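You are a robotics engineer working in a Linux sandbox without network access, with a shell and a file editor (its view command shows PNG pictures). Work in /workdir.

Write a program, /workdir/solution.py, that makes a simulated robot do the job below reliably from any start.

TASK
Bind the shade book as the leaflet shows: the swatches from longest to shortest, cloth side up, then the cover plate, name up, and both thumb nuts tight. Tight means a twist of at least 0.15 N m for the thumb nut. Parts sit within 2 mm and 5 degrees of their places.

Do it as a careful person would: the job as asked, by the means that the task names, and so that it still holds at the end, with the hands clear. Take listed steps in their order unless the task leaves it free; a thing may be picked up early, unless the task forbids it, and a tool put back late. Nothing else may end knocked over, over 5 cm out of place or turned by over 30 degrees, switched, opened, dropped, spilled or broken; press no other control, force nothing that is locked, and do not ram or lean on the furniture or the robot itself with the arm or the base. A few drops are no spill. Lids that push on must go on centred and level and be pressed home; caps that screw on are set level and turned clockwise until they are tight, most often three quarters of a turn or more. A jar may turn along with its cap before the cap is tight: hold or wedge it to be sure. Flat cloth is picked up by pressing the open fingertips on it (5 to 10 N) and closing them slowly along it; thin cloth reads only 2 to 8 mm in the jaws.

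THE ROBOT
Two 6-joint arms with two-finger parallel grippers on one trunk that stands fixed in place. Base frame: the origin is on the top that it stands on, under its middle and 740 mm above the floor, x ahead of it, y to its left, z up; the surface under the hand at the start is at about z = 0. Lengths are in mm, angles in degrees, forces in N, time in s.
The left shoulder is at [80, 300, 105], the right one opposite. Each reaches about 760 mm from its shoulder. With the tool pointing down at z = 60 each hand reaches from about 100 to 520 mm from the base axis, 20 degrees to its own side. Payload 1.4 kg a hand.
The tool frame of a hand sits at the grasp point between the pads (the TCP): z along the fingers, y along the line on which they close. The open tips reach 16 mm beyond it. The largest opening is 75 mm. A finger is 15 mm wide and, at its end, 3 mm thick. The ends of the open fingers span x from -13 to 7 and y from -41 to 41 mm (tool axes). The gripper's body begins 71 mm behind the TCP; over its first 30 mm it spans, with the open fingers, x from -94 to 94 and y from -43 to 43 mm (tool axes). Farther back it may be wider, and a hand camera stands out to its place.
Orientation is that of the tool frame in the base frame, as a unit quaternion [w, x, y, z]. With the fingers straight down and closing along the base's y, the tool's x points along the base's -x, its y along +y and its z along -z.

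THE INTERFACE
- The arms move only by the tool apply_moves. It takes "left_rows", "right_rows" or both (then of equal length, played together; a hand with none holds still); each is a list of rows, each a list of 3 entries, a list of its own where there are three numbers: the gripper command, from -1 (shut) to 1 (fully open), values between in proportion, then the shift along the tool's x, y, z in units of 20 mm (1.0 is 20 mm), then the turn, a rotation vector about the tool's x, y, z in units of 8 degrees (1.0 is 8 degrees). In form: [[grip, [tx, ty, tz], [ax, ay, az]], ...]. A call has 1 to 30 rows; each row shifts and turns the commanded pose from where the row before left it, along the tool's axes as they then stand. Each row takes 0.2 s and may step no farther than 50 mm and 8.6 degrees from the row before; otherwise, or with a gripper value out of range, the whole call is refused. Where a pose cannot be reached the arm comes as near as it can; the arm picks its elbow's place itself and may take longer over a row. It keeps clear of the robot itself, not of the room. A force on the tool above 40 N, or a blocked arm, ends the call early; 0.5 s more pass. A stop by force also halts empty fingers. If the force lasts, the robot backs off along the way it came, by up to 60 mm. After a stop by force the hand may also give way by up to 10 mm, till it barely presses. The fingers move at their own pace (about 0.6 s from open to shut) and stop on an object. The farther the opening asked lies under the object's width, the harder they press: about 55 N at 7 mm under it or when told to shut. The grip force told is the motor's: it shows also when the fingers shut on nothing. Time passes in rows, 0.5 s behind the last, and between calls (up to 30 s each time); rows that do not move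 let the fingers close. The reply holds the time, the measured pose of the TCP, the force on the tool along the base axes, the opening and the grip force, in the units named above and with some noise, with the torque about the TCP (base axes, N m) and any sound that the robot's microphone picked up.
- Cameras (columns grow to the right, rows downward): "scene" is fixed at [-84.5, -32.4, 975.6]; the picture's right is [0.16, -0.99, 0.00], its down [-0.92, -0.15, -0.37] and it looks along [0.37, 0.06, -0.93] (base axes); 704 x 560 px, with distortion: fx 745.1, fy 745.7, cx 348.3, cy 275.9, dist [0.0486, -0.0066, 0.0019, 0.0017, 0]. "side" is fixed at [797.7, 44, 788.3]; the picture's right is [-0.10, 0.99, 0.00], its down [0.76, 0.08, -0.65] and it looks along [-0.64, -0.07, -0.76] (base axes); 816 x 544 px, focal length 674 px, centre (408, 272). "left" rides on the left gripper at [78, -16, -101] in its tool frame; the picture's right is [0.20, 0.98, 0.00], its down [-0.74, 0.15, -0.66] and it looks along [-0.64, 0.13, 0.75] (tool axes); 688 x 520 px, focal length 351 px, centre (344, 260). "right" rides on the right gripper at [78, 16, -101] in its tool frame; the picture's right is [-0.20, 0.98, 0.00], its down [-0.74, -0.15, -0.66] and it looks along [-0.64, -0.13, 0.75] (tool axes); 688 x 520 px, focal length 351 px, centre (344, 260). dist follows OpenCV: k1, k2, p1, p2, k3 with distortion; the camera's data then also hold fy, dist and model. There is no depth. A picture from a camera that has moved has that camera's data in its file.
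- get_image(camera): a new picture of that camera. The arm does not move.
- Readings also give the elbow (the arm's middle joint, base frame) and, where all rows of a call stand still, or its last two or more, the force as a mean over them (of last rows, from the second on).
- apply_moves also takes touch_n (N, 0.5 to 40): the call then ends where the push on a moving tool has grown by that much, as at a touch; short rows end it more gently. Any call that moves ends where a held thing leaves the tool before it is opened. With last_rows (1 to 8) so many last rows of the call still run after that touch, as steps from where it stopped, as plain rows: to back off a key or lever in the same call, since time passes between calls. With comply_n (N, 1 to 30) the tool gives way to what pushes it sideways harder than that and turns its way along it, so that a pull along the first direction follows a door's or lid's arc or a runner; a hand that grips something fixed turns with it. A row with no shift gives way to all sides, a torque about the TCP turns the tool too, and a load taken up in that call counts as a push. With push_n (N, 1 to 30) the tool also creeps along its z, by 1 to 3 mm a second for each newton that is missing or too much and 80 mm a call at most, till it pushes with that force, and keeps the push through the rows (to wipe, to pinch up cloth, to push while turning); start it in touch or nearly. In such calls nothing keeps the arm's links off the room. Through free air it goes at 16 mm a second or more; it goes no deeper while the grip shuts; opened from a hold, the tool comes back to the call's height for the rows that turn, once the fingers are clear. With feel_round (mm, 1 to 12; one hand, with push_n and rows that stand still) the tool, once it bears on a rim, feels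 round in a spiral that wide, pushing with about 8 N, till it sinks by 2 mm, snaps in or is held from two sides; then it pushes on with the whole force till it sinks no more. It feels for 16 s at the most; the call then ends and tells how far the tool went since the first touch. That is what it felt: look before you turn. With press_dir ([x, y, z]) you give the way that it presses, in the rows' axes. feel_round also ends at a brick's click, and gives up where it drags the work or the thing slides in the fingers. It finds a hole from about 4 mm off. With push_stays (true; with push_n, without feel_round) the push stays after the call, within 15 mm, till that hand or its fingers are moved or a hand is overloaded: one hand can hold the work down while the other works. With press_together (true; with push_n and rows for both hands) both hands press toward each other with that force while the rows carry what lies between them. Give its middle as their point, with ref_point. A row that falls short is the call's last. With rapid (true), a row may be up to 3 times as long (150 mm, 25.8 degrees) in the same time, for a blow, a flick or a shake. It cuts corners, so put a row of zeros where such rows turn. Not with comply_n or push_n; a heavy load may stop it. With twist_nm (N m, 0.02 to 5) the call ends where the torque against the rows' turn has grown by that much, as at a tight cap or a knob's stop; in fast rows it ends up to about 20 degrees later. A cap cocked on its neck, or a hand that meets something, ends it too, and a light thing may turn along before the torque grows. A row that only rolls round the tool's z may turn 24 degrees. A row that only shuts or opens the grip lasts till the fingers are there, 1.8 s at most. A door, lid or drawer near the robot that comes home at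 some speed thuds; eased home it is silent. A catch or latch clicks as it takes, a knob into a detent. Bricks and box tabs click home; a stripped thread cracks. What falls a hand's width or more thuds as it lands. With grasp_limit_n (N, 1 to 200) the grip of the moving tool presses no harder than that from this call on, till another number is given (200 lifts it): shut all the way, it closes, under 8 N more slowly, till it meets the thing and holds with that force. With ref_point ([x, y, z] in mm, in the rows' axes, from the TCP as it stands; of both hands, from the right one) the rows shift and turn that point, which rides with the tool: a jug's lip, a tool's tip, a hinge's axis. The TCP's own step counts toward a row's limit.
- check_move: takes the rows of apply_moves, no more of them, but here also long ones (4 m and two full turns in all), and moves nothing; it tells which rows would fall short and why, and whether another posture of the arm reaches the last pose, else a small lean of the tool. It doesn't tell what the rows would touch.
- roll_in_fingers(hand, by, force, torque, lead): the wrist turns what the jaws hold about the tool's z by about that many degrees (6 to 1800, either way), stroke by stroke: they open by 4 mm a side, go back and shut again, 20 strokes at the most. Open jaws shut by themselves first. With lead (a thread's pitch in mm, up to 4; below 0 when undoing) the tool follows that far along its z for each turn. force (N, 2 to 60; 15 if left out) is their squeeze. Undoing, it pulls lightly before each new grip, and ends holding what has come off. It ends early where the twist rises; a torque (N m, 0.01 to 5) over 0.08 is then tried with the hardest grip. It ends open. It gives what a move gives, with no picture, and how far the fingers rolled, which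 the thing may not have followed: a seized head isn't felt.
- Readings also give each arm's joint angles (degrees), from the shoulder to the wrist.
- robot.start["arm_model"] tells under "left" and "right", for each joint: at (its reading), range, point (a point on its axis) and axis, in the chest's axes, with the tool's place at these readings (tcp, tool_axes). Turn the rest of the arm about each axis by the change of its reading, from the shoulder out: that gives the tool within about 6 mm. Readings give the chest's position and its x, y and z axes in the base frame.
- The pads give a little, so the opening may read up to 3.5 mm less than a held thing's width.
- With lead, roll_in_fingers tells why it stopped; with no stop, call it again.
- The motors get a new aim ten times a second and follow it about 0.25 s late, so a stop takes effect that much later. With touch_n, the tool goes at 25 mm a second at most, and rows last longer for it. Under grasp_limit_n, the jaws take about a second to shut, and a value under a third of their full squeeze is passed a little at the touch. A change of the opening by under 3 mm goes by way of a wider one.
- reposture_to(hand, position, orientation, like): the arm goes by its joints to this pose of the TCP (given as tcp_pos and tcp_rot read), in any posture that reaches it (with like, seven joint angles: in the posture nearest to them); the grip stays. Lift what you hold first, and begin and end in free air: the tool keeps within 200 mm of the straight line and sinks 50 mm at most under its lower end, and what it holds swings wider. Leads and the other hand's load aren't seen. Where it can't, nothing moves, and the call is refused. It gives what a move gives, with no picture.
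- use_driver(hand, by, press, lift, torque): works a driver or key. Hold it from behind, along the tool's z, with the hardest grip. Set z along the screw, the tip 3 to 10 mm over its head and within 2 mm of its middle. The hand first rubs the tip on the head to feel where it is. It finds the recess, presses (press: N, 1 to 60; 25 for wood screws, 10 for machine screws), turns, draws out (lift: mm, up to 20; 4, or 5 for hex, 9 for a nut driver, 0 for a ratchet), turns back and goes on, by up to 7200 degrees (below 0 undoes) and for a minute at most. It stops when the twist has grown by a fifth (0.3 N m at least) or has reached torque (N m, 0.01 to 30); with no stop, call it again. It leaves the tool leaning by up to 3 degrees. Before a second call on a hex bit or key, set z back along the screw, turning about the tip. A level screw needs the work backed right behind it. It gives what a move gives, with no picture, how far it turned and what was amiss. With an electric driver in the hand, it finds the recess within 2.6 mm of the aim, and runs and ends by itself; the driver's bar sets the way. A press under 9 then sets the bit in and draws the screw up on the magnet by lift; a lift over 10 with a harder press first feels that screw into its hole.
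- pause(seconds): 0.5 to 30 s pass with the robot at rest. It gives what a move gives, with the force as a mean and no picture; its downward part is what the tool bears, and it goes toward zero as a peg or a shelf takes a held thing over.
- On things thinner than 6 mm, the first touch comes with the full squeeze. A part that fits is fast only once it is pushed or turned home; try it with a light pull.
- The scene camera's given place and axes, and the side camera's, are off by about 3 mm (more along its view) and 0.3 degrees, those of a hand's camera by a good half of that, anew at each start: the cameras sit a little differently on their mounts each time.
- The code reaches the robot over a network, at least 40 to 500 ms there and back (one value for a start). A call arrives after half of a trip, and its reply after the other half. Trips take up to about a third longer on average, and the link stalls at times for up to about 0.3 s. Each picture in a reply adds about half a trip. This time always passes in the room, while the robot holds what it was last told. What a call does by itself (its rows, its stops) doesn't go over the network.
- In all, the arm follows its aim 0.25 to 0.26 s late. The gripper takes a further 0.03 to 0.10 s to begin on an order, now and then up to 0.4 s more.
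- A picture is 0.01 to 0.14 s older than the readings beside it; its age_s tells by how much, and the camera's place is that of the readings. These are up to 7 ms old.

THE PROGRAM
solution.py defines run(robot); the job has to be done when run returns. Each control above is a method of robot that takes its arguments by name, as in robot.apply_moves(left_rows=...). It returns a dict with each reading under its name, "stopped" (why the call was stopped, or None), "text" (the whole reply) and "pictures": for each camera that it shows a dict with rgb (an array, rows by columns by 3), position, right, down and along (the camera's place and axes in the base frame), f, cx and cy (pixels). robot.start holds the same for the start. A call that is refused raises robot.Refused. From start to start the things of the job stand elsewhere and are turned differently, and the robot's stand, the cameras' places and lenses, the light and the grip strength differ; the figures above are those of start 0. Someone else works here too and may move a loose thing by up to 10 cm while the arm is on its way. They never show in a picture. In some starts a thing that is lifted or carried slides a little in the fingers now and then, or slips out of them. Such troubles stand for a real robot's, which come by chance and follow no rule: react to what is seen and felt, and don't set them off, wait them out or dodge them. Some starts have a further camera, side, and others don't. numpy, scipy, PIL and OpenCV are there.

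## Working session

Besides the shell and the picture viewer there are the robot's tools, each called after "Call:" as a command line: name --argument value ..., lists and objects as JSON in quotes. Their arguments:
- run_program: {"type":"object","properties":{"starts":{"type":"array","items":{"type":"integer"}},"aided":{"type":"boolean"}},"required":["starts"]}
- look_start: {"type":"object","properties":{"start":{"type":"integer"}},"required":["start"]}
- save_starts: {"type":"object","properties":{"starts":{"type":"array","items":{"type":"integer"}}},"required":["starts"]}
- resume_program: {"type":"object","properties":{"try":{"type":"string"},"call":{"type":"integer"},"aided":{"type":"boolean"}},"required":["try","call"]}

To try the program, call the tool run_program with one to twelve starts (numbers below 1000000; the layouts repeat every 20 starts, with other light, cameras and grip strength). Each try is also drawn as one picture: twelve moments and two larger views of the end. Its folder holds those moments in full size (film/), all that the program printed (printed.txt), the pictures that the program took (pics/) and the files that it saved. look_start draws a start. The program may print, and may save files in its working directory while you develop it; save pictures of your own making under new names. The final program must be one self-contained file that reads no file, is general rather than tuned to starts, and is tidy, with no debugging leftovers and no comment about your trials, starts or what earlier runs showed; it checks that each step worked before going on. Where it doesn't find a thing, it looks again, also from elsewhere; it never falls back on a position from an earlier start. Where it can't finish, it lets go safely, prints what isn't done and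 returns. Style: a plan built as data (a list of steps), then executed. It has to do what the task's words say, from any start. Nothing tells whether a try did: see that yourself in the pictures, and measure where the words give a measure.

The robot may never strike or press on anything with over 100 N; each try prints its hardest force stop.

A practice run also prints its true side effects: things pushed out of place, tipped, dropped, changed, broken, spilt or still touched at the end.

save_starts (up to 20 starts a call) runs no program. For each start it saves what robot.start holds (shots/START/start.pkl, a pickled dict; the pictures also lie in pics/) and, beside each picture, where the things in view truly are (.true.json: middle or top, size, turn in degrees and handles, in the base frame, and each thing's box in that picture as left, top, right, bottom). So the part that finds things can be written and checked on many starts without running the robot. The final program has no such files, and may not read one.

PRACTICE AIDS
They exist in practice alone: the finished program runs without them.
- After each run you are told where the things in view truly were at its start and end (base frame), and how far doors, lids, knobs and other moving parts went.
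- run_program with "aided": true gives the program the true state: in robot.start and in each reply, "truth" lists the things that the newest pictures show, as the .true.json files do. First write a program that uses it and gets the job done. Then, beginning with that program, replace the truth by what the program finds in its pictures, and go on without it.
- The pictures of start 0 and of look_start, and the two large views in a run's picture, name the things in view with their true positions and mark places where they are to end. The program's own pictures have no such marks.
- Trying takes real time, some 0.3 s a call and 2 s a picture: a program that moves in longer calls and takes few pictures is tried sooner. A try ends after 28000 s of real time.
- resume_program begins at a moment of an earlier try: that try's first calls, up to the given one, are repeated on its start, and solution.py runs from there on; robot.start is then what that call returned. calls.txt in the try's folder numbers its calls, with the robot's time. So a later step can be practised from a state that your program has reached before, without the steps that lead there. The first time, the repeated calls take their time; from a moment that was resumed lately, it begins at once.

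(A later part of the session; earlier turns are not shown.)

```bash
cd /workdir; cat src/p1_geometry.py src/p2_vision.py
```

```text
"""Binds the shade book: seven swatches and the cover go on the two posts, then both nuts are screwed tight.

The parts are known by their shapes and colours. The scene camera finds them; the hand cameras, fitted to the
parts' edges, tell where the hands truly are. Lengths are in mm, angles in degrees unless they are joint vectors.
"""
import functools
import itertools

import cv2
import numpy as np
from scipy.linalg import block_diag
from scipy.spatial.transform import Rotation

# The plates in binding order, with their lengths. A plate's frame lies on its top face, midway between
# the holes, with x toward the head end; the back's frame lies likewise between the posts. A nut's frame
# lies in the middle of its head, with z away from the collar. The board's frame lies in the middle of its top.
LENGTH = {'blue': 238, 'red': 216, 'green': 194, 'black': 172, 'yellow': 150, 'pink': 128, 'teal': 106, 'cover': 84}
THICKNESS = {name: 4.0 if name == 'cover' else 3.0 for name in LENGTH}
HEAD, HALF_WIDTH, HOLE_X, HOLE_RADIUS = 42.0, 28.0, 26.0, 2.85
BOARD_TOP, RISER_HEIGHT, BACK_THICKNESS, POST_HEIGHT = 11.0, 9.0, 12.0, 34.0
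NUT_RADIUS, NUT_TOP, NUT_BOTTOM, COLLAR_RADIUS, BORE_RADIUS = 12.35, 5.0, 9.0, 6.9, 2.75
# The board's fittings: a cradle for the back, and a pair of risers for each plate.
CRADLE = 74.0
RISERS = {'blue': (-3, -190), 'red': (8, 280), 'green': (19, 100), 'black': (65, 190), 'yellow': (76, -100),
          'pink': (-84, -100), 'teal': (-93, 190), 'cover': (84, -280)}
UP = np.array([0.0, 0.0, 1.0])


class Trouble(Exception):
    """A step did not work out; it may be tried again."""


class Stopped(Trouble):
    """The robot ended a move early."""


def rot(v):
    return cv2.Rodrigues(np.asarray(v, float))[0]


def rotvec(R):
    return Rotation.from_matrix(R).as_rotvec()


def unit(v):
    return np.asarray(v, float) / (np.linalg.norm(v) + 1e-12)


def angle(a, b):
    return float(np.degrees(np.arccos(np.clip(unit(a) @ unit(b), -1, 1))))


def pose(R=np.eye(3), t=(0, 0, 0)):
    T = np.eye(4)
    T[:3, :3], T[:3, 3] = R, t
    return T


def inv(T):
    return pose(T[:3, :3].T, -T[:3, :3].T @ T[:3, 3])


def carry(T, X):
    return np.asarray(X, float) @ T[:3, :3].T + T[:3, 3]


def level(x, y, z, yaw=0.0):
    return pose(rot(UP * np.radians(yaw)), (x, y, z))


def raised(T, dz):
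    return pose(t=UP * dz) @ T


def moved(T, step, pivot):
    """T shifted by step[:3] and turned by the rotation vector step[3:] about the pivot."""
    R = rot(step[3:])
    return pose(R, pivot + step[:3] - R @ pivot) @ T


def motion(A, B, pivot):
    """The step that moves A to B."""
    M = B @ inv(A)
    return np.r_[carry(M, pivot) - pivot, rotvec(M[:3, :3])]


def spread(sigmas, axes=np.eye(3)):
    """The covariance of a small motion, from how far it may go along the axes and turn about them."""
    both = np.kron(np.eye(2), axes)
    return both @ np.diag(np.r_[sigmas[:3], np.radians(sigmas[3:])] ** 2) @ both.T


def backed(T, distance):
    return T @ pose(t=-UP * distance)


def outside(over):
    """The distance from a box, given how far the points lie beyond its faces; below zero inside."""
    return np.linalg.norm(np.maximum(over, 0), axis=-1) + np.minimum(over.max(-1), 0)


def yaw_of(T):
    return float(np.degrees(np.arctan2(T[1, 0], T[0, 0])))


def tilt_of(T):
    return angle(T[:3, 2], UP)


def bearing_of(v):
    return float(np.degrees(np.arctan2(v[1], v[0])))


def heading_of(tool):
    return float(np.degrees(np.arctan2(-tool[0, 1], tool[1, 1])))


def hand_axes(heading, lean):
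    """Fingers down with the camera behind them; lean swings the fingertips forward about the closing line."""
    return rot(UP * np.radians(heading)) @ rot([0, -np.radians(lean), 0]) @ np.diag([-1.0, 1.0, -1.0])


class Chain:
    """An arm's kinematics, from the model that the robot gives."""
    JOINTS = [0, 1, 3, 4, 5, 6]

    def __init__(self, model, chest):
        self.at = np.radians(model['at'])[self.JOINTS]
        self.limits = np.radians(model['range'])[self.JOINTS] + np.radians([3, -3])
        self.limits[2, 0] = np.radians(30)
        self.points = np.array(model['point'])[self.JOINTS] + chest
        self.axes = np.array([unit(a) for a in np.array(model['axis'])[self.JOINTS]])
        self.tool = pose(Rotation.from_matrix(np.array(model['tool_axes']).T).as_matrix(), np.add(model['tcp'], chest))
        self.foot = self.points[0, :2]

    def forward(self, q):
        """The tool's pose, its Jacobian and the joints' places."""
        R, t, axes, points = np.eye(3), np.zeros(3), np.empty((6, 3)), np.empty((6, 3))
        for i in range(6):
            axes[i], points[i] = R @ self.axes[i], R @ self.points[i] + t
            R = R @ rot(self.axes[i] * (q[i] - self.at[i]))
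            t = points[i] - R @ self.points[i]
        T = pose(R, t) @ self.tool
        return T, np.vstack([np.cross(axes, T[:3, 3] - points).T, axes.T]), points

    def solve(self, T, near=None, leaning=False):
        """The joint angles for a tool pose, or None where it is out of reach; if need be and allowed, the tool leans."""
        if near is None:
            wrist = carry(T, [-45, 0, -165])[:2] - self.foot
            bearing = np.arctan2(wrist[1], wrist[0])
            roll = (np.radians(heading_of(T)) - bearing + np.pi) % (2 * np.pi) - np.pi
            near = np.array([bearing * self.axes[0, 2], 0.2, 1.7, 1.0, np.pi / 2, roll * np.sign(self.axes[5, 2])])
        q, weight = np.clip(near, *self.limits.T), np.array([1, 1, 1, 200, 200, 200.0])
        for _ in range(25):
            now, J, _ = self.forward(q)
            error = np.r_[T[:3, 3] - now[:3, 3], rotvec(T[:3, :3] @ now[:3, :3].T)] * weight
            if np.linalg.norm(error) < 0.03:
                return q
            J = J * weight[:, None]
            step = np.linalg.solve(J.T @ J + 16 * np.eye(6), J.T @ error)
            q = np.clip(q + step * min(1, 0.5 / np.abs(step).max()), *self.limits.T)
        if leaning:
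            about = unit(np.cross([*(T[:2, 3] - self.foot), 0], UP))
            for lean in np.radians(np.arange(1.5, 16, 1.5)):
                q = self.solve(pose(rot(about * lean) @ T[:3, :3], T[:3, 3]), near)
                if q is not None:
                    return q
        return None


# ---------------------------------------------------------------- seeing

# Each surface's log(R/G), log(B/G) and log brightness, and how far these spread.
COLOURS = {
    'blue': ((-0.10, 0.31, 4.28), (0.10, 0.11, 0.35)), 'red': ((0.66, 0.10, 4.45), (0.14, 0.10, 0.35)),
    'green': ((-0.19, -0.31, 5.05), (0.09, 0.11, 0.35)), 'black': ((0.01, 0.0, 4.25), (0.07, 0.07, 0.35)),
    'yellow': ((0.24, -0.78, 4.85), (0.09, 0.17, 0.35)), 'pink': ((0.39, 0.11, 5.05), (0.11, 0.08, 0.35)),
    'teal': ((-0.63, 0.02, 4.60), (0.16, 0.09, 0.35)), 'white': ((0.04, -0.05, 5.42), (0.06, 0.07, 0.22)),
    'back': ((0.44, -0.27, 4.50), (0.13, 0.12, 0.40)), 'wood': ((0.16, -0.34, 5.00), (0.07, 0.12, 0.45)),
    'table': ((0.10, -0.11, 4.80), (0.06, 0.07, 0.40)), 'brass': ((0.30, -1.00, 4.55), (0.16, 0.22, 0.70)),
    'riser': ((0.31, -0.45, 4.90), (0.09, 0.13, 0.35)), 'bore': ((0.50, -0.80, 3.50), (0.25, 0.45, 0.45)),
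    'finger': ((0.04, -0.02, 4.10), (0.09, 0.08, 0.40)), 'gleam': ((0.02, -0.45, 5.45), (0.05, 0.30, 0.15))}
CLASS = {None: -1, **{name: i for i, name in enumerate(COLOURS)}}
MEAN, SPREAD = (np.array([c[i] for c in COLOURS.values()], np.float32) for i in (0, 1))


def feature(rgb):
    f = np.log(rgb.astype(np.float32) + 12)
    return np.stack([f[..., 0] - f[..., 1], f[..., 2] - f[..., 1], f.mean(-1)], -1)


def likeness(features, k):
    """How well colours fit a surface's; what may gleam may as well show as plain brass."""
    like = 1 / (1 + ((((features - MEAN[k]) / SPREAD[k]) ** 2).sum(-1) / 6) ** 2)
    if np.any(k == CLASS['gleam']):
        return np.maximum(like, likeness(features, CLASS['brass']) * (k == CLASS['gleam']))
    return like


class View:
    """A picture with its camera; `free` marks the pixels that the robot itself does not cover."""

    def __init__(self, picture):
        self.rgb = np.asarray(picture['rgb']).astype(np.float32)
        axes = np.array([picture['right'], picture['down'], picture['along']], float).T
        self.T = pose(Rotation.from_matrix(axes).as_matrix(), picture['position'])
        self.f = np.array([picture['f'], picture.get('fy', picture['f'])], float)
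        self.c = np.array([picture['cx'], picture['cy']], float) - 0.5
        self.dist = np.array(picture.get('dist', np.zeros(5)), float)
        self.free = np.ones(self.rgb.shape[:2], np.uint8)
        self.pivot = self.eye

    @property
    def eye(self):
        return self.T[:3, 3].copy()

    def pixels(self, Y):
        z = np.maximum(Y[..., 2], 1.0)
        x, y = Y[..., 0] / z, Y[..., 1] / z
        if self.dist.any():
            k1, k2, p1, p2, k3 = self.dist
            r = np.minimum(x * x + y * y, 2)
            g = 1 + r * (k1 + r * (k2 + r * k3))
            x, y = x * g + 2 * p1 * x * y + p2 * (r + 2 * x * x), y * g + p1 * (r + 2 * y * y) + 2 * p2 * x * y
        return np.clip(np.stack([x, y], -1) * self.f + self.c, -2e4, 2e4)

    def project(self, X):
        return self.pixels(carry(inv(self.T), X))

    def ray(self, u):
        K = np.array([[self.f[0], 0, self.c[0]], [0, self.f[1], self.c[1]], [0, 0, 1]])
        return self.T[:3, :3] @ unit([*cv2.undistortPoints(np.array([[u]], float), K, self.dist)[0, 0], 1])

    def shows(self, X):
        Y = carry(inv(self.T), X)
        u, (h, w) = self.pixels(Y), self.free.shape
        within = (Y[..., 2] > 25) & (u > 3).all(-1) & (u < [w - 4, h - 4]).all(-1)
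        return within & (self.free[np.clip(u[..., 1], 0, h - 1).astype(int), np.clip(u[..., 0], 0, w - 1).astype(int)] > 0)

    def sample(self, u):
        u = u.astype(np.float32)
        return cv2.remap(self.rgb, u[..., 0], u[..., 1], cv2.INTER_LINEAR, borderMode=cv2.BORDER_REPLICATE)

    def cover(self, X):
        cv2.fillConvexPoly(self.free, cv2.convexHull(np.round(self.project(X)).astype(np.int32)), 0)

    def cover_gripper(self, tool, gap):
        finger = np.array([(8, -1.2, 16.5), (8, 4.2, 16.5), (-7, -1.2, 17), (-7, 4.2, 17), (-62, -1.2, -52),
                           (8, 8, -8), (8, 36, -52), (8, -1.2, -62), (8, 36, -62), (-62, 30, -62)])
        for side in (-1, 1):
            self.cover(carry(tool, (finger + [0, gap / 2, 0]) * [1, side, 1]))
        self.free[int(self.project(carry(tool, [6, 0, -56]))[1]):] = 0


# An edge point is a row: place, direction, way to the inside, inside colour, outside colour, and whether
# it counts only as an outline (where the face below it is turned away from the camera).
def line(a, b, inward, inside, around=None, step=4.0, outline=False):
    a, b = np.array(a, float), np.array(b, float)
    length = np.linalg.norm(b - a)
    n = max(2, int((length - 2) / step))
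    return [[*(a + unit(b - a) * (1 + (i + 0.5) * (length - 2) / n)), *unit(b - a), *inward,
             CLASS[inside], CLASS[around], outline] for i in range(n)]


def hole(x, z, radius, around, within=None):
    return [[x + radius * c, radius * s, z, -s, c, 0, c, s, 0, CLASS[around], CLASS[within], 0]
            for c, s in ((np.cos(a), np.sin(a)) for a in np.arange(12) * np.pi / 6)]


def rectangle(x0, x1, y0, y1, z, colour, step, outline=False):
    corners = [(x0, y0, z), (x1, y0, z), (x1, y1, z), (x0, y1, z)]
    return [row for a, b in zip(corners, corners[1:] + corners[:1])
            for row in line(a, b, np.cross(UP, unit(np.subtract(b, a))), colour, None, step, outline)]


def patch(x0, x1, y0, y1, z, colour, step=8.0):
    xs, ys = (np.linspace(a, b, 2 * max(1, round((b - a) / step)) + 1)[1::2] for a, b in ((x0, x1), (y0, y1)))
    return [[x, y, z, CLASS[colour]] for x in xs for y in ys]


class Body:
    """A rigid thing: its edge points, coloured surface points, enclosing boxes and pose."""

    def __init__(self, name, edges, patches=(), boxes=()):
        self.name, self.T, self.landmark = name, np.eye(4), True
        self.edges = np.array(edges, float).reshape(-1, 12)
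        self.patches = np.array(patches, float).reshape(-1, 4)
        self.boxes = np.array(boxes, float).reshape(-1, 6)

    @property
    def pivot(self):
        return self.T[:3, 3].copy()

    def edges_from(self, eye):
        E = self.edges
        return E[(E[:, 11] == 0) | (((eye - E[:, :3]) * E[:, 6:9]).sum(1) > 0)]


class Plate(Body):
    width = 2 * HALF_WIDTH

    def __init__(self, name):
        self.thickness, self.tail, self.middle = THICKNESS[name], HEAD - LENGTH[name], HEAD - LENGTH[name] / 2
        w = HALF_WIDTH
        bands = [(self.tail, HEAD, 'white')] if name == 'cover' else [
            (self.tail, -34, name), (-34, -20, 'white'), (-20, 20, name), (20, HEAD, 'white')]
        edges, patches = [], []
        for i, (a, b, colour) in enumerate(bands):
            patches += patch(a, b, -w, w, 0, colour)
            for side in (-1, 1):
                edges += line((a, side * w, 0), (b, side * w, 0), (0, -side, 0), colour, outline=colour == 'white')
            edges += line((a, -w, 0), (a, w, 0), (1, 0, 0), colour, bands[i - 1][2] if i else None, outline=name == 'cover')
        edges += line((HEAD, -w, 0), (HEAD, w, 0), (-1, 0, 0), 'white', outline=True)
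        for x in (-HOLE_X, HOLE_X):
            edges += hole(x, 0, HOLE_RADIUS, 'white')
        super().__init__(name, edges, patches, [[self.tail, -w, -self.thickness, HEAD, w, 0]])

    def underside(self):
        return carry(self.T, [(x, y, -self.thickness) for x in np.linspace(self.tail, HEAD, 33) for y in np.linspace(-27, 27, 7)])

    def tipped(self, T, roll, pitch):
        """The pose T turned about the plate's middle."""
        return T @ moved(np.eye(4), np.radians([0, 0, 0, roll, pitch, 0]), np.array([self.middle, 0, 0]))


class Back(Body):
    def __init__(self):
        super().__init__('back', [], patch(-209, 51, -35, 35, 0, 'back'), [[-209, -35, -BACK_THICKNESS, 51, 35, 0]])


class Posts(Body):
    """The bright threaded ends of both posts, in the back's frame."""

    def __init__(self):
        super().__init__('posts', [], [], [[x - 2.5, -2.5, 0, x + 2.5, 2.5, POST_HEIGHT] for x in (-HOLE_X, HOLE_X)])

    def edges_from(self, eye):
        rows = []
        for x in (-HOLE_X, HOLE_X):
            centre = np.array([x, 0, POST_HEIGHT - 2.5])
            sight = unit(centre - eye)
            across = unit(np.cross(sight, UP))
            for side in (-1, 1):
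                for dz in np.arange(-7.5, -2, 0.75):
                    rows.append([*(centre + dz * UP + side * 2.43 * across), *UP, *(-side * across), CLASS['brass'], -1, 0])
            for a in np.linspace(-0.7, 0.7, 9):
                out = np.cross(across, sight) * np.cos(a) + across * np.sin(a)
                rows.append([*(centre + 2.9 * out), *np.cross(out, sight), *-out, CLASS['brass'], -1, 0])
        return np.array(rows)


class Board(Body):
    def __init__(self):
< truncated lines 354-368 >
...ERS[plate.name]
        return self.T @ pose(t=(x + LENGTH[plate.name] / 2 - HEAD, y, RISER_HEIGHT + plate.thickness))


class Nut(Body):
    PARTS = ((NUT_RADIUS, -NUT_TOP, NUT_TOP), (COLLAR_RADIUS, -NUT_BOTTOM, -NUT_TOP))
    width = 2 * NUT_RADIUS

    def __init__(self):
        super().__init__('nut', [], [], [[-11.5, -11.5, -NUT_TOP, 11.5, 11.5, NUT_TOP]])
        self.landmark, self.misses = False, []
        self.turned, self.twist, self.torques = 0.0, 0.0, [0.08]

    @staticmethod
    def rest(tilt):
        """How high the middle of the head lies over the floor at this tilt."""
        c, s = np.cos(np.radians(tilt)), abs(np.sin(np.radians(tilt)))
        return max(r * s - z * c for r, *ends in Nut.PARTS for z in ends)

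    def edges_from(self, eye):
        """The outline as seen from the eye, and the bore."""
        rows = []
        for (r, z0, z1), (other, low, high) in zip(self.PARTS, self.PARTS[::-1]):
            a = np.linspace(0, 2 * np.pi, int(3 * r), endpoint=False)
            out = np.stack([np.cos(a), np.sin(a), 0 * a], 1)
            points = [np.c_[r * out + z * UP, np.cross(UP, out)][(out @ eye > r) != (sign * (eye[2] - z) > 0)]
                      for z, sign in ((z0, -1), (z1, 1))]
            if np.hypot(*eye[:2]) > 3 * r:
                for a in np.arctan2(eye[1], eye[0]) + np.array([-1, 1]) * np.arccos(r / np.hypot(*eye[:2])):
                    points.append([[r * np.cos(a), r * np.sin(a), z, 0, 0, 1] for z in np.arange(z0 + 1, z1, 2)])
            E = np.vstack(points)
            sight = E[:, None, :3] + np.linspace(-25, 25, 41)[:, None] * unit(eye)
            E = E[~((np.hypot(sight[..., 0], sight[..., 1]) < other + 0.5)
                    & (np.abs(sight[..., 2] - (low + high) / 2) < (high - low) / 2 + 0.3)).any(1)]
            rows.append(np.c_[E, (UP * (z0 + z1) / 2 - E[:, :3]) / r, np.tile([CLASS['gleam'], -1, 0], (len(E), 1))])
        if abs(unit(eye)[2]) > 0.4:
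            rows.append(hole(0, NUT_TOP if eye[2] > 0 else -NUT_BOTTOM, BORE_RADIUS, 'gleam', 'bore'))
        return np.vstack(rows)


class Fingertips(Body):
    """The outlines of both fingertips, in the tool's frame."""

    def __init__(self, gap):
        edges = []
        for s in (-1, 1):
            y = s * gap / 2
            for a, b, inward in (((5.5, y + s * 2.7, 14.7), (5.9, y + s * 6.4, -7.3), (0, -s, 0)),
                                 ((5.5, y, 14.7), (-6.3, y, 14.8), (0, s, 0)),
                                 ((-6.3, y, 14.8), (-26.3, y, -10.2), (0, s, 0)),
                                 ((5.5, y, 14.7), (5.5, y + s * 2.7, 14.7), (-0.7, 0, -0.7))):
                edges += line(a, b, inward, 'finger', step=2)
        super().__init__('fingertips', edges)


def hidden(X, eye, bodies, own=None, margin=0.0):
    """Which of the points lie behind another body."""
    out, grow = np.zeros(len(X), bool), np.array([margin, margin, 0])
    for body in bodies:
        if body is not own and len(body.boxes):
            start = carry(inv(body.T), X)[:, None]
            ray = carry(inv(body.T), eye) - start
            ray[np.abs(ray) < 1e-6] = 1e-6
            a, b = (body.boxes[:, :3] - grow - start) / ray, (body.boxes[:, 3:] + grow - start) / ray
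            out |= (np.maximum(np.minimum(a, b).max(2), 4e-3) < np.minimum(np.maximum(a, b).min(2), 1)).any(1)
    return out


def room(X, bodies):
    """Each point's distance from the nearest of the bodies; below zero inside one."""
    out = np.full(len(X), np.inf)
    for body in bodies:
        if len(body.boxes):
            Y = carry(inv(body.T), X)[:, None]
            out = np.minimum(out, outside(np.maximum(body.boxes[:, :3] - Y, Y - body.boxes[:, 3:])).min(1))
    return out


def floor_under(point, bodies):
    """The height of the highest surface at a point of the table."""
    z = np.arange(60.0, 0, -0.5)
    inside = room(np.c_[np.tile(point[:2], (len(z), 1)), z], bodies) < 0.01
    return z[inside.argmax()] if inside.any() else 0.0


def visible_edges(view, body, bodies):
    E = body.edges_from(carry(inv(body.T), view.eye))
    E = E[view.shows(carry(body.T, E[:, :3]))]
    return E[~hidden(carry(body.T, E[:, :3]), view.eye, bodies, body, 1.5)]


def find_edges(view, body, E, reach):
    """Searches across each edge point for the edge in the picture; gives its place, its normal and a weight."""
    u, ahead, inner = (view.project(carry(body.T, E[:, :3] + d)) for d in (0, E[:, 3:6], E[:, 6:9]))
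    along = (ahead - u) / (np.linalg.norm(ahead - u, axis=1)[:, None] + 1e-9)
    normal = along[:, ::-1] * [-1, 1]
    normal *= -np.sign(((inner - u) * normal).sum(1))[:, None]
    s = np.arange(-reach - 3, reach + 3.01, 0.5)
    probe = u[:, None] + s[None, :, None] * normal[:, None]
    profile = sum(view.sample(probe + k * along[:, None]) for k in (-1, 0, 1)) / 3
    features, inside, around = feature(profile), E[:, 9:10].astype(int), E[:, 10:11].astype(int)
    slope, s = np.linalg.norm(profile[:, 7:-5] - profile[:, 5:-7], axis=2), s[6:-6]
    beyond = features[:, 11:-1]
    match = likeness(features[:, 1:-11], inside) * np.where(
        around < 0, 1 - 0.7 * likeness(beyond, inside), likeness(beyond, around))
    match[:, 1:-1] *= (slope[:, 1:-1] >= slope[:, :-2]) & (slope[:, 1:-1] > slope[:, 2:])
    match[:, [0, -1]] = 0
    k = np.clip((np.sqrt(slope) * match * (1 - 0.4 * (s / reach) ** 2)).argmax(1), 1, len(s) - 2)
    i = np.arange(len(E))
    a, b, c = slope[i, k - 1], slope[i, k], slope[i, k + 1]
    offset = s[k] + 0.25 * np.clip((a - c) / np.minimum(a - 2 * b + c, -1e-3), -1, 1)
    return u + offset[:, None] * normal, normal, np.clip((b - 5) / 20, 0, 1) * np.clip(match[i, k] * 2.5 - 0.25, 0, 1)


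class Fit:
    """Moves what is loose until the edges of the used bodies lie on the picture's.

    `loose` maps the view, a body or a tuple of bodies that move as one to the covariance of its motion;
    `bodies` are those that may be in the way; each round searches as many pixels as `reaches` says.
    `step` is a motion to begin with, and afterwards the one found.
    """

    def __init__(self, view, bodies, used, loose, reaches, step=0.0):
        groups = [key if isinstance(key, tuple) else (key,) for key in loose]
        starts, pivots = [[thing.T.copy() for thing in group] for group in groups], [group[0].pivot for group in groups]
        prior = block_diag(*(np.linalg.inv(covariance) for covariance in loose.values()))
        self.step, self.information, found = np.zeros(len(prior)), prior, []

        def misfit(X, U, N):
            return ((view.project(X) - U) * N).sum(1)

        def advance(step):
            self.step = self.step + step
            for i, group in enumerate(groups):
                for thing, start in zip(group, starts[i]):
                    thing.T = moved(start, self.step[6 * i:6 * i + 6], pivots[i])

        advance(step)
        for reach in reaches:
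            found = [(b, E, *find_edges(view, b, E, reach)) for b in used for E in [visible_edges(view, b, bodies)] if len(E)]
            if not found:
                break
            rows, residuals = [], []
            for body, E, U, N, W in found:
                X = carry(body.T, E[:, :3])
                r = misfit(X, U, N)
                g = np.stack([(misfit(X + 0.05 * e, U, N) - r) / 0.05 for e in np.eye(3)], 1)
                rows.append(np.hstack([np.c_[g, np.cross(X - pivot, g)] * (-1 if view in group else body in group)
                                       for group, pivot in zip(groups, pivots)]))
                residuals.append(r)
            J, r, W = np.vstack(rows), np.concatenate(residuals), np.concatenate([f[4] for f in found])
            step = np.zeros(len(prior))
            for scale in np.geomspace(reach / 2, max(0.5, reach / 8), 8):
                w = W / (1 + ((r + J @ step) / scale) ** 2) ** 2 / max(1, 1.5 * scale) ** 2
                self.information = J.T @ (J * w[:, None]) + prior
                step = -np.linalg.solve(self.information, J.T @ (w * r) + prior @ self.step)
            advance(step)
        self.sought = {body: len(E) for body, E, *_ in found}
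        self.matched = {body: float((np.exp(-(misfit(carry(body.T, E[:, :3]), U, N) / 1.1) ** 4) * np.minimum(3 * W, 1)).sum())
                        for body, E, U, N, W in found}

    def total(self):
        return sum(self.matched.values())

    def share(self, body=None):
        """The part of the edge points in sight that lie on an edge of the picture."""
        if body is None:
            return self.total() / max(sum(self.sought.values()), 12)
        return self.matched.get(body, 0) / max(self.sought.get(body, 0), 12)


def aim_by_colour(view, bodies, span=7.0):
    """Turns the camera to where the bodies' colours agree best with the picture."""
    k = 4
    features = feature(cv2.resize(view.rgb, None, fx=1 / k, fy=1 / k, interpolation=cv2.INTER_AREA))
    h, w = features.shape[:2]
    free = cv2.resize(view.free, (w, h), interpolation=cv2.INTER_NEAREST)
    maps = np.stack([np.pad((cv2.GaussianBlur(likeness(features, c), (0, 0), 0.8) - 0.35) * free, 1) for c in range(len(MEAN))])
    points = np.vstack([np.c_[X, b.patches[:, 3]][~hidden(X, view.eye, bodies, b)]
                        for b in bodies for X in [carry(b.T, b.patches[:, :3])]])
    Y = carry(inv(view.T), points[:, :3])
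    near = (Y[:, 2] > 30) & (np.abs(view.pixels(Y) - view.c) < view.c + 60).all(1)
    Y, colour = Y[near], points[near, 3].astype(int)
    weight = np.clip((200 / Y[:, 2]) ** 2, 0.1, 2) * np.where(colour == CLASS['wood'], 0.7, 1)
    grid = np.radians(np.linspace(-span, span, 19)) * view.f[0] / k
    du, dv = (a.ravel() for a in np.meshgrid(grid, grid))
    best, change = -np.inf, None
    for rise in (0, -8, 8):
        for roll in np.radians(np.linspace(-span, span, 7) * 0.8):
            shift, R = rise * view.T[2, :3], rot(UP * roll)
            u = view.pixels((Y - shift) @ R) / k + 1
            score = maps[colour, np.clip(u[:, 1] + dv[:, None], 0, h + 1).astype(int),
                         np.clip(u[:, 0] + du[:, None], 0, w + 1).astype(int)] @ weight
            i = score.argmax()
            if score[i] > best:
                best, change = score[i], pose(R @ rot(np.array([dv[i], -du[i], 0]) * k / view.f[0]), shift)
    view.T = view.T @ change


def ground_plan(view, area, z, cell, bodies=()):
    """The picture laid on the level plane z: the points, their colours, and which of them are in sight."""
    x, y = np.meshgrid(np.arange(area[0], area[1], cell), np.arange(area[2], area[3], cell), indexing='ij')
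    X = np.stack([x, y, np.full(x.shape, float(z))], -1)
    seen = view.shows(X) & ~hidden(X.reshape(-1, 3), view.eye, bodies, margin=2.0).reshape(x.shape)
    return X, feature(view.sample(view.project(X))), seen


def candidates(view, body, area, z, yaws, bodies=(), count=3, cell=3.0):
    """The level poses, best first, at which a flat body's pattern of colours shows in the picture."""
    X, features, seen = ground_plan(view, area, z, cell, bodies)
    colours = body.patches[:, 3].astype(int)
    main = np.bincount(colours).argmax()
    x0, y0, _, x1, y1, _ = body.boxes[0]
    rim = np.array(rectangle(x0 - 7, x1 + 7, y0 - 7, y1 + 7, 0, None, 8))[:, :2]
    middle = np.array([(x0 + x1) / 2, 0])
    maps = {c: cv2.GaussianBlur((likeness(features, c) - 0.4) * seen, (0, 0), 0.7) for c in set(colours)}
    half, found = int((x1 - x0) / 2 / cell) + 9, []
    for yaw in yaws:
        R = rot(UP * np.radians(yaw))[:2, :2]
        score = 0
        for c, plane in maps.items():
            kernel = np.zeros((2 * half + 1, 2 * half + 1), np.float32)
            for points, weight in ((body.patches[colours == c, :2], 1.0 if c == main else 2.0), (rim, -1.0 * (c == main))):
                cells = np.round((points - middle) @ R.T / cell).astype(int) + half
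                np.add.at(kernel, (cells[:, 0], cells[:, 1]), weight)
            score = score + cv2.filter2D(plane, -1, kernel, borderType=cv2.BORDER_CONSTANT)
        for _ in range(2):
            i, j = np.unravel_index(score.argmax(), score.shape)
            found.append((score[i, j], X[i, j, :2], yaw))
            score[max(0, i - 12):i + 13, max(0, j - 12):j + 13] = -np.inf
    kept = []
    for score, centre, yaw in sorted(found, key=lambda f: -f[0]):
        if score > 0 and all(np.linalg.norm(centre - c) > 30 or abs((yaw - y + 180) % 360 - 180) > 30 for c, y in kept):
            kept.append((centre, yaw))
    return [level(*centre, z, yaw) @ pose(t=(-middle[0], 0, 0)) for centre, yaw in kept[:count]]


def brass_blobs(view, ignored):
    """For each plump patch of brass colour outside the ignored points' hull: the ray through its middle, and its pixels."""
    f = feature(cv2.GaussianBlur(view.rgb, (0, 0), 0.7))
    mask = ((f[..., 1] < -0.72) & (f[..., 0] > 0) & (f[..., 0] < 0.65) & (view.free > 0)).astype(np.uint8)
    if (carry(inv(view.T), ignored)[:, 2] > 10).all():
        cv2.fillConvexPoly(mask, cv2.convexHull(np.round(view.project(ignored)).astype(np.int32)), 0)
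    _, _, stats, middles = cv2.connectedComponentsWithStats(cv2.morphologyEx(mask, cv2.MORPH_OPEN, np.ones((3, 3), np.uint8)))
    return [(view.ray(u), area) for u, (*_, w, h, area) in zip(middles[1:], stats[1:]) if area > max(25, 0.12 * max(w, h) ** 2)]


def on_ray(eye, ray, z):
    return eye + ray * (z - eye[2]) / min(ray[2], -0.05)


def fit_nut(view, nut, ray, bodies):
    """Finds how the nut on this ray lies, among all the ways that it can; gives the share of its edges that fit.

    Where its top gleams, only its near wall shows as brass: so it is also sought a little behind the ray.
    """
    floors = {floor_under(on_ray(view.eye, ray, z), bodies) for z in range(6, 66, 3)}
    postures = [(tilt, 0, behind) for tilt in (0, 180) for behind in (9, 0)] + [
        (tilt, turn, 0) for tilt in (25, 50, 72, 90, 125) for turn in range(0, 360, 30)]
    trials = []
    for tilt, turn, behind in postures:
        for floor in floors:
            middle = on_ray(view.eye, ray, floor + Nut.rest(tilt)) + behind * unit(ray * [1, 1, 0])
            if min(abs(floor_under(middle + d, bodies) - floor) for d in ([3, 3, 0], [-3, -3, 0])) < 1:
                nut.T = pose(rot(UP * np.radians(turn)) @ rot([0, np.radians(tilt), 0]), middle)
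                turning = 0.5 if tilt in (0, 180) else 12
                for reaches in ((8, 5, 3), (2, 2)):
                    nut.T[2, 3] = floor + Nut.rest(tilt_of(nut.T))
                    fit = Fit(view, bodies, [nut], {nut: spread((4, 4, 0.7, turning, turning, 12))}, reaches)
                    share = min(fit.share(), fit.total() / 40)
                    if share < 0.4:
                        break
                trials.append((share + 0.05 * (tilt in (0, 180)), nut.T))
        if (tilt, behind) == (180, 0) and trials and max(t[0] for t in trials) > 0.95:
            break
    share, nut.T = max(trials, key=lambda t: t[0], default=(0.0, nut.T))
    return share
```

```bash
cd /workdir; sed -n 180,205p src/p2_vision.py; cat src/p3_arm.py
```

```text
                rows.append([*(centre + 2.9 * out), *np.cross(out, sight), *-out, CLASS['brass'], -1, 0])
        return np.array(rows)


class Board(Body):
    def __init__(self):
        edges = rectangle(-159.8, 159.8, -329.8, 329.8, 0, 'wood', 6)
        boxes = [[-160, -330, -BOARD_TOP, 160, 330, 0], [-120, -44, 0, 110, 44, 7], [-144, -20, 0, 134, 20, 7]]
        for name, (x, y) in RISERS.items():
            for middle in (x - LENGTH[name] / 2 + 18.6, x + LENGTH[name] / 2 - 13.3):
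                edges += rectangle(middle - 5, middle + 5, y - 16, y + 16, RISER_HEIGHT, 'riser', 2.6)
                boxes.append([middle - 5, y - 16, 0, middle + 5, y + 16, RISER_HEIGHT])
        around = [(-200, -165, -330, 330), (-160, 160, -380, -335), (-160, 160, 335, 380)]
        super().__init__('board', edges, patch(-160, 160, -330, 330, 0, 'wood', 12)
                         + [p for area in around for p in patch(*area, -BOARD_TOP, 'table', 12)], boxes)

    def cradle(self):
        return self.T @ pose(t=(CRADLE, 0, BACK_THICKNESS))

    def risers(self, plate):
        x, y = RISERS[plate.name]
        return self.T @ pose(t=(x + LENGTH[plate.name] / 2 - HEAD, y, RISER_HEIGHT + plate.thickness))


class Nut(Body):
    PARTS = ((NUT_RADIUS, -NUT_TOP, NUT_TOP), (COLLAR_RADIUS, -NUT_BOTTOM, -NUT_TOP))


# ---------------------------------------------------------------- moving

FRICTION = np.radians([0.45, 1.4, 0.9, 0.95, 0.9, 0.75])  # how far each joint trails its command
OPEN = 75.0
SELF_ROOM = 18.0  # what the hand keeps from the robot itself where it can
SHOULDER = np.eye(6)[1]


class Drift:
    """What an arm's readings miss, learnt from pictures by a Kalman filter.

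    The state: the joints' offsets, the sag of shoulder and elbow, the place of the world's frame,
    and last a rest that fades as the arm moves on.
    """
    REST = spread((0.9, 0.9, 0.9, 0.2, 0.2, 0.2))
    PRIOR = block_diag(np.diag(np.radians([0.7, 1.2, 1.2, 2, 1.5, 1.5, 0.06, 0.08]) ** 2), spread((7, 7, 2, 0.3, 0.3, 0.3)), REST)

    def __init__(self, chain):
        self.chain, self.state, self.covariance, self.seen_at = chain, np.zeros(20), self.PRIOR.copy(), np.zeros(6)
        self.state[6:8] = np.radians(0.12)

    def kept(self, q):
        return 0.9 * np.exp(-np.abs(q - self.seen_at).max() / np.radians(8))

    def design(self, q, kept=1.0):
        T, J, points = self.chain.forward(q)
        elbow, wrist = (points[2:4, :2] - points[1, :2]) @ unit(points[3, :2] - self.chain.foot) / 100
        world = np.eye(6)
        world[:3, 3:] = np.cross(np.eye(3), T[:3, 3] - [300, 0, 0]).T
        return np.c_[J, J[:, 1] * (1.25 * elbow + 1.9 * wrist - 7), J[:, 2] * (1.9 * (wrist - elbow) - 4.5), world, kept * np.eye(6)]

    def error(self, q):
        return self.design(q, self.kept(q)) @ self.state

    def arrive(self, q):
        """Moves the filter to these joint angles; gives the covariance of the tool's pose there."""
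        fade = np.r_[np.ones(14), np.full(6, self.kept(q))]
        self.state, self.covariance, self.seen_at = self.state * fade, self.covariance * np.outer(fade, fade), q
        self.covariance[14:, 14:] += (1 - fade[-1] ** 2) * self.REST
        return self.design(q) @ self.covariance @ self.design(q).T

    def learn(self, step, covariance):
        H = self.design(self.seen_at)
        before = H @ self.covariance @ H.T
        gain = self.covariance @ H.T @ np.linalg.inv(before)
        self.state = self.state + gain @ step
        self.covariance = self.covariance - gain @ (before - covariance) @ gain.T


class Arm:
    """One arm, commanded joint by joint. Poses are true ones: the readings with their drift put right."""

    def __init__(self, robot, side, start):
        self.robot, self.side, self.sign = robot, side, 1 if side == 'left' else -1
        self.chain = Chain(start['arm_model'][side], np.array(start['chest position']))
        self.drift = Drift(self.chain)
        self.read(start)
        self.command, self.opening = self.joints, self.gap
        self.nominal_camera = inv(self.reading) @ View(start['pictures'][side]).T
        self.camera, self.calibrated = self.nominal_camera, False
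        self.kick = np.radians([0.8, 2.0, 1.3, 1.0, 1.0, 0.9])
        self.load, self.hold = None, np.eye(4)
        self.parked = self.located = False

    def read(self, reply):
        w, x, y, z = reply[self.side + '_tcp_rot']
        self.reading = pose(Rotation.from_quat([x, y, z, w]).as_matrix(), reply[self.side + '_tcp_pos'])
        self.joints = np.radians(reply[self.side + '_joint angles'])[Chain.JOINTS]
        self.gap = float(reply[self.side + '_finger_gap'])
        self.torque = np.array(reply[self.side + '_ft_torque'])
        self.place = {key: list(reply[f'{self.side}_{name}']) for key, name in
                      (('position', 'tcp_pos'), ('orientation', 'tcp_rot'), ('like', 'joint angles'))}

    def tool(self):
        return moved(self.reading, self.drift.error(self.joints), self.reading[:3, 3])

    def held(self):
        return self.tool() @ self.hold

    def spans(self, thing):
        """Whether the fingers stand as far apart as this thing is wide."""
        return thing.width - 5 < self.gap < thing.width + 3

    def solve(self, T, near=None, leaning=False):
        q = self.chain.solve(raised(T, -3), near, True) if near is None else near
        for _ in range(2):
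            if q is not None:
                q = self.chain.solve(moved(T, -self.drift.error(q), T[:3, 3]), q, leaning)
        return q

    def joints_for(self, T, near=None):
        q = self.solve(T, near, True)
        if q is None:
            raise Trouble(f'the {self.side} hand cannot reach {np.round(T[:3, 3])}')
        return q

    def suits(self, T, opening, need):
        """Whether the arm reaches T with its elbow well bent and this much room from the robot itself."""
        q = self.solve(T) if np.linalg.norm(T[:2, 3] - self.chain.foot) < 620 else None
        return q is not None and q[2] > np.radians(42) and self.self_room(q, opening) > need

    def self_room(self, q, opening=None, shifts=np.zeros((1, 3))):
        """How far the hand, shifted by each of the shifts, is from the robot's own foot, shoulder, upper arm and trunk."""
        T, _, points = self.chain.forward(q)
        half = (opening or (self.gap if self.load else self.opening)) / 2
        balls = np.array([(74, -17 * self.sign, -116, 46)] + [(x, side * y, z, radius) for side in (-1, 1) for x, y, z, radius in (
            (-2, half, 0, 35), (-9, half + 6, -58, 47), (-36, half + 11, 9, 17), (-66, half + 26, -31, 18),
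            (4, 46, -94, 22), (-62, 18, -91, 59))])
        X, turret, upper = carry(T, balls[:, :3]) + shifts[:, None], rot(UP * q[0]), unit(points[2] - points[1])
        boxes = ((X - points[0] * [1, 1, 0], (12, 85, 48)), ((X - points[1]) @ turret + [22, 0, 14], (33, 18, 25)), (X, (35, 35, 900)),
                 ((X - points[1]) @ np.c_[np.cross(turret[:, 1], upper), turret[:, 1], upper] - UP * 130, (21, 2, 143)))
        return (outside(np.array([np.abs(Y) - size for Y, size in boxes])) - balls[:, 3]).min((0, 2)).squeeze()

    def rows(self, path, split=True):
        rows, now = [], self.chain.forward(self.command)[0]
        grip = float(np.clip(self.opening / OPEN * 2 - 1, -1, 1))
        for q in path:
            goal = self.chain.forward(q)[0]
            shift, turn = goal[:3, 3] - now[:3, 3], rotvec(now[:3, :3].T @ goal[:3, :3])
            n = int(max(np.linalg.norm(shift) / 45, np.degrees(np.linalg.norm(turn)) / 8.3) * split) + 1
            for i in range(n):
                axes = now[:3, :3] @ rot(turn * i / n)
                rows.append([grip, (axes.T @ shift / n / 20).tolist(), (np.degrees(turn) / n / 8).tolist()])
            now = goal
        return rows

    def reaches(self, path):
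        """Asks the robot whether it can follow the path."""
        picks = np.unique(np.linspace(0, len(path) - 1, 30).round().astype(int))
        return 'short' not in self.robot.check_move(**{self.side + '_rows': self.rows([path[i] for i in picks], False)})['text']

    def play(self, path, **options):
        """Commands the joint vectors one after the other, a row each unless the step is too long."""
        rows, self.parked = self.rows(path), False
        for i in range(0, len(rows), 30):
            reply = self.robot.apply_moves(**{self.side + '_rows': rows[i:i + 30]}, **options)
            self.read(reply)
            if reply['stopped']:
                self.command = self.joints
                raise Stopped(reply['stopped'])
        self.command = path[-1].copy()
        if self.load and not self.spans(self.load):
            raise Trouble(f'the {self.load.name} slipped from the fingers')

    def resync(self):
        """Sets the commanded pose to the measured one; they drift apart where the arm falls short of a row."""
        try:
            self.read(self.robot.reposture_to(hand=self.side, **self.place))
        except self.robot.Refused:
            pass
        self.command = self.joints

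    def set_opening(self, opening, **options):
        self.opening = opening
        self.play([self.command], **options)

    def straight(self, T, step):
        """The joint vectors along the straight line to T."""
        q = self.joints
        A, B = self.chain.forward(q)[0], self.chain.forward(self.joints_for(T, q))[0]
        shift, turn = B[:3, 3] - A[:3, 3], rotvec(B[:3, :3] @ A[:3, :3].T)
        n, path = int(max(np.linalg.norm(shift) / step, np.degrees(np.linalg.norm(turn)) / 6)) + 1, []
        for k in np.arange(1, n + 1) / n:
            q = self.chain.solve(moved(A, np.r_[shift, turn] * k, A[:3, 3]), q, True)
            if q is None:
                raise Trouble(f'the {self.side} hand has no straight way to {np.round(T[:3, 3])}')
            path.append(q)
        return path

    def glide(self, T, step=8.0):
        """Moves in a straight line, each joint's command leading by its friction."""
        path = self.straight(T, step)
        lead = FRICTION * np.clip((path[-1] - self.joints) / np.radians(0.6), -1, 1)
        self.play([q + lead for q in path] + [path[-1] + lead])

    def settle(self, T, way=None):
        """Moves to T and shakes the joints, ever less, into the middle of their friction bands."""
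        way = way or self.straight(T, 20)
        q = way[-1]
        shake = [q + FRICTION * a for a in (-2.0, 1.8, -1.6, 1.4, -1.2, 1.0, -0.8, 0.6)]
        shake = [np.clip(s, *(self.chain.limits + np.radians([-2, 2])).T) for s in shake] + [q]
        self.play(way + shake)
        if (np.abs(self.joints - q) > 0.6 * FRICTION + np.radians(0.25)).any():
            note('resync', np.degrees(q - self.joints))
            self.resync()
            self.play(shake)

    def kept_clear(self, T, near, need):
        """The joint angles for the reading T, moved outward as far as the hand needs to keep clear of the robot."""
        outward, best = unit([*(T[:2, 3] - self.chain.foot), 0]), (-np.inf, None)
        for out in range(0, 130, 5):
            near = self.chain.solve(pose(t=outward * out) @ T, near, True)
            if near is None or best[0] > need:
                break
            best = max(best, (self.self_room(near), near), key=lambda b: b[0])
        if best[1] is None:
            raise Trouble(f'the {self.side} hand has no way past {np.round(T[:3, 3])}')
        return best[1]

    def column(self, q, rise):
        """The joint vectors from q upward."""
        T, way, own = self.chain.forward(q)[0], [q], self.self_room(q)
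        for dz in np.linspace(0, rise, int(max(0.0, rise) / 18 + 1.9))[1:]:
            way.append(self.kept_clear(raised(T, dz), way[-1], min(SELF_ROOM, own - 6 + 0.3 * dz)))
        return way

    def way_to(self, T, height):
        """Up to the height, across by the joints without sinking, and down to T."""
        way, down = self.column(self.joints, height - self.tool()[2, 3]), self.column(self.joints_for(T), height - T[2, 3])
        a, b = way[-1], down[-1]
        A, B = (self.chain.forward(q)[0] for q in (a, b))
        n = int(max(np.linalg.norm(B[:3, 3] - A[:3, 3]) / 35, np.degrees(np.abs(b - a).max()) / 7)) + 2
        for k in (1 - np.cos(np.arange(1, n) * np.pi / n)) / 2:
            q = a + (b - a) * k
            between = self.chain.forward(q)[0]
            between[2, 3] = A[2, 3] + (B[2, 3] - A[2, 3]) * k
            way.append(self.kept_clear(between, q, min(SELF_ROOM, self.self_room(a) + 100 * k, self.self_room(b) + 100 * (1 - k)) - 1))
        return way[1:] + down[::-1]

    def travel(self, T, height):
        self.settle(T, self.way_to(T, height))

    def let_go(self, rise):
        self.load = None
        self.set_opening(min(OPEN, self.gap + 20))
        self.glide(raised(self.tool(), rise), 12)

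    def park(self, bearing=30.0, radius=300.0):
        spot = self.chain.foot + radius * np.array([np.cos(np.radians(bearing)), self.sign * np.sin(np.radians(bearing))])
        self.play(self.way_to(pose(hand_axes(self.sign * bearing, 10), (*spot, 140)), 105))
        self.parked = True

    def nudge(self, change):
        """Steps joints by a fraction of a degree with one short pulse, whose strength adapts."""
        before, active = self.joints, np.abs(change) > np.radians(0.06)
        way = np.sign(change) * active
        self.play([before, before + way * (self.kick + 1.2 * np.abs(change)), before + change * active])
        gone = (self.joints - before) * way
        self.kick += active * np.clip(0.6 * (np.abs(change) - gone), -np.radians(0.25), np.radians(0.15))
        self.kick += active * (gone < np.radians(0.05)) * np.radians(0.1)
        self.kick = np.clip(self.kick, 0.8 * FRICTION, 3.5 * FRICTION)

    def lower(self, depth):
        """Sinks by the shoulder alone, so that the other joints stay stuck where they are."""
        q = self.joints
        change = -depth / self.chain.forward(q)[1][2, 1]
        n = int(abs(depth) / 3) + 1
        self.play([q + SHOULDER * (np.sign(change) * FRICTION[1] + change * k / n) for k in range(1, n + 1)])

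    def descend(self, T):
        """Glides down to T, puts right what it missed sideways, and presses on if it is still too high."""
        self.glide(T, 6)
        miss = (T - self.tool())[:3, 3] * [1, 1, 0]
        if np.linalg.norm(miss) > 2.5:
            self.glide(pose(t=0.3 * miss) @ T, 2)
        self.sink_to(T[2, 3])

    def sink_to(self, z):
        """Presses on with the shoulder until the tool is down at this height."""
        for attempt in range(3):
            left = self.tool()[2, 3] - z
            if left < 1:
                return
            if attempt == 0:
                self.lower(left)
            else:
                self.play([self.command - SHOULDER * min(left, 5) / self.chain.forward(self.joints)[1][2, 1]])

    def lowered(self, depth):
        """The rigid motion that `lower` makes."""
        _, J, _ = self.chain.forward(self.joints)
        return moved(np.eye(4), J[:, 1] * -depth / J[2, 1], self.tool()[:3, 3])

    def miss(self, goal, span):
        """How far the load will be from the goal once it is lowered to it: x, y, and the turn as a length."""
        T = self.lowered(self.held()[2, 3] - goal[2, 3]) @ self.held()
        return np.r_[goal[:2, 3] - T[:2, 3], np.radians((yaw_of(goal) - yaw_of(T) + 180) % 360 - 180) * span]

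    def trim(self, goal, span):
        """Brings the load over the goal by small steps of the wrist; tells whether it got there."""
        for attempt in range(7):
            error = self.miss(goal, span)
            if np.hypot(*error[:2]) + abs(error[2]) < 0.4 + 0.06 * attempt:
                return True
            T, J, _ = self.chain.forward(self.joints)
            lever = (T @ self.hold)[:3, 3] - T[:3, 3]
            J = np.vstack([(J[:3] + np.cross(J[3:].T, lever).T)[:2], J[5] * (span or 100)])[:, 3:]
            self.nudge(np.r_[0, 0, 0, np.linalg.solve(J.T @ J + 100 * np.eye(3), J.T @ error)])
        return False

    def scrub(self, width):
        """Circles the wrist while the shoulder keeps pressing, so that a hole slips over the post that it rests on."""
        middle = self.command
        turns = np.arange(16) * np.pi / 4
        reach = FRICTION[3:] + np.array([width, width, 0.6 * width]) / 165
        self.play([middle + np.r_[0, 0, 0, reach * [np.cos(a), np.sin(a), np.cos(1.5 * a)]] for a in turns] + [middle])

    def swivel(self, point, pinch, lean, start, end, **options):
        """Turns the hand from one heading to another about the upright through the point, on which the pinch stays."""
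        q, path = self.joints, []
        for heading in np.linspace(start, end, int(abs(end - start) / 7.5) + 2):
            R = hand_axes(heading, lean)
            q = self.joints_for(pose(R, point - R @ pinch), q)
            path.append(q)
        lead = FRICTION * np.clip(np.gradient(path, axis=0) / np.radians(0.15), -1, 1)
        self.play([*(path + lead), *[path[-1] + lead[-1]] * 3], **options)
```

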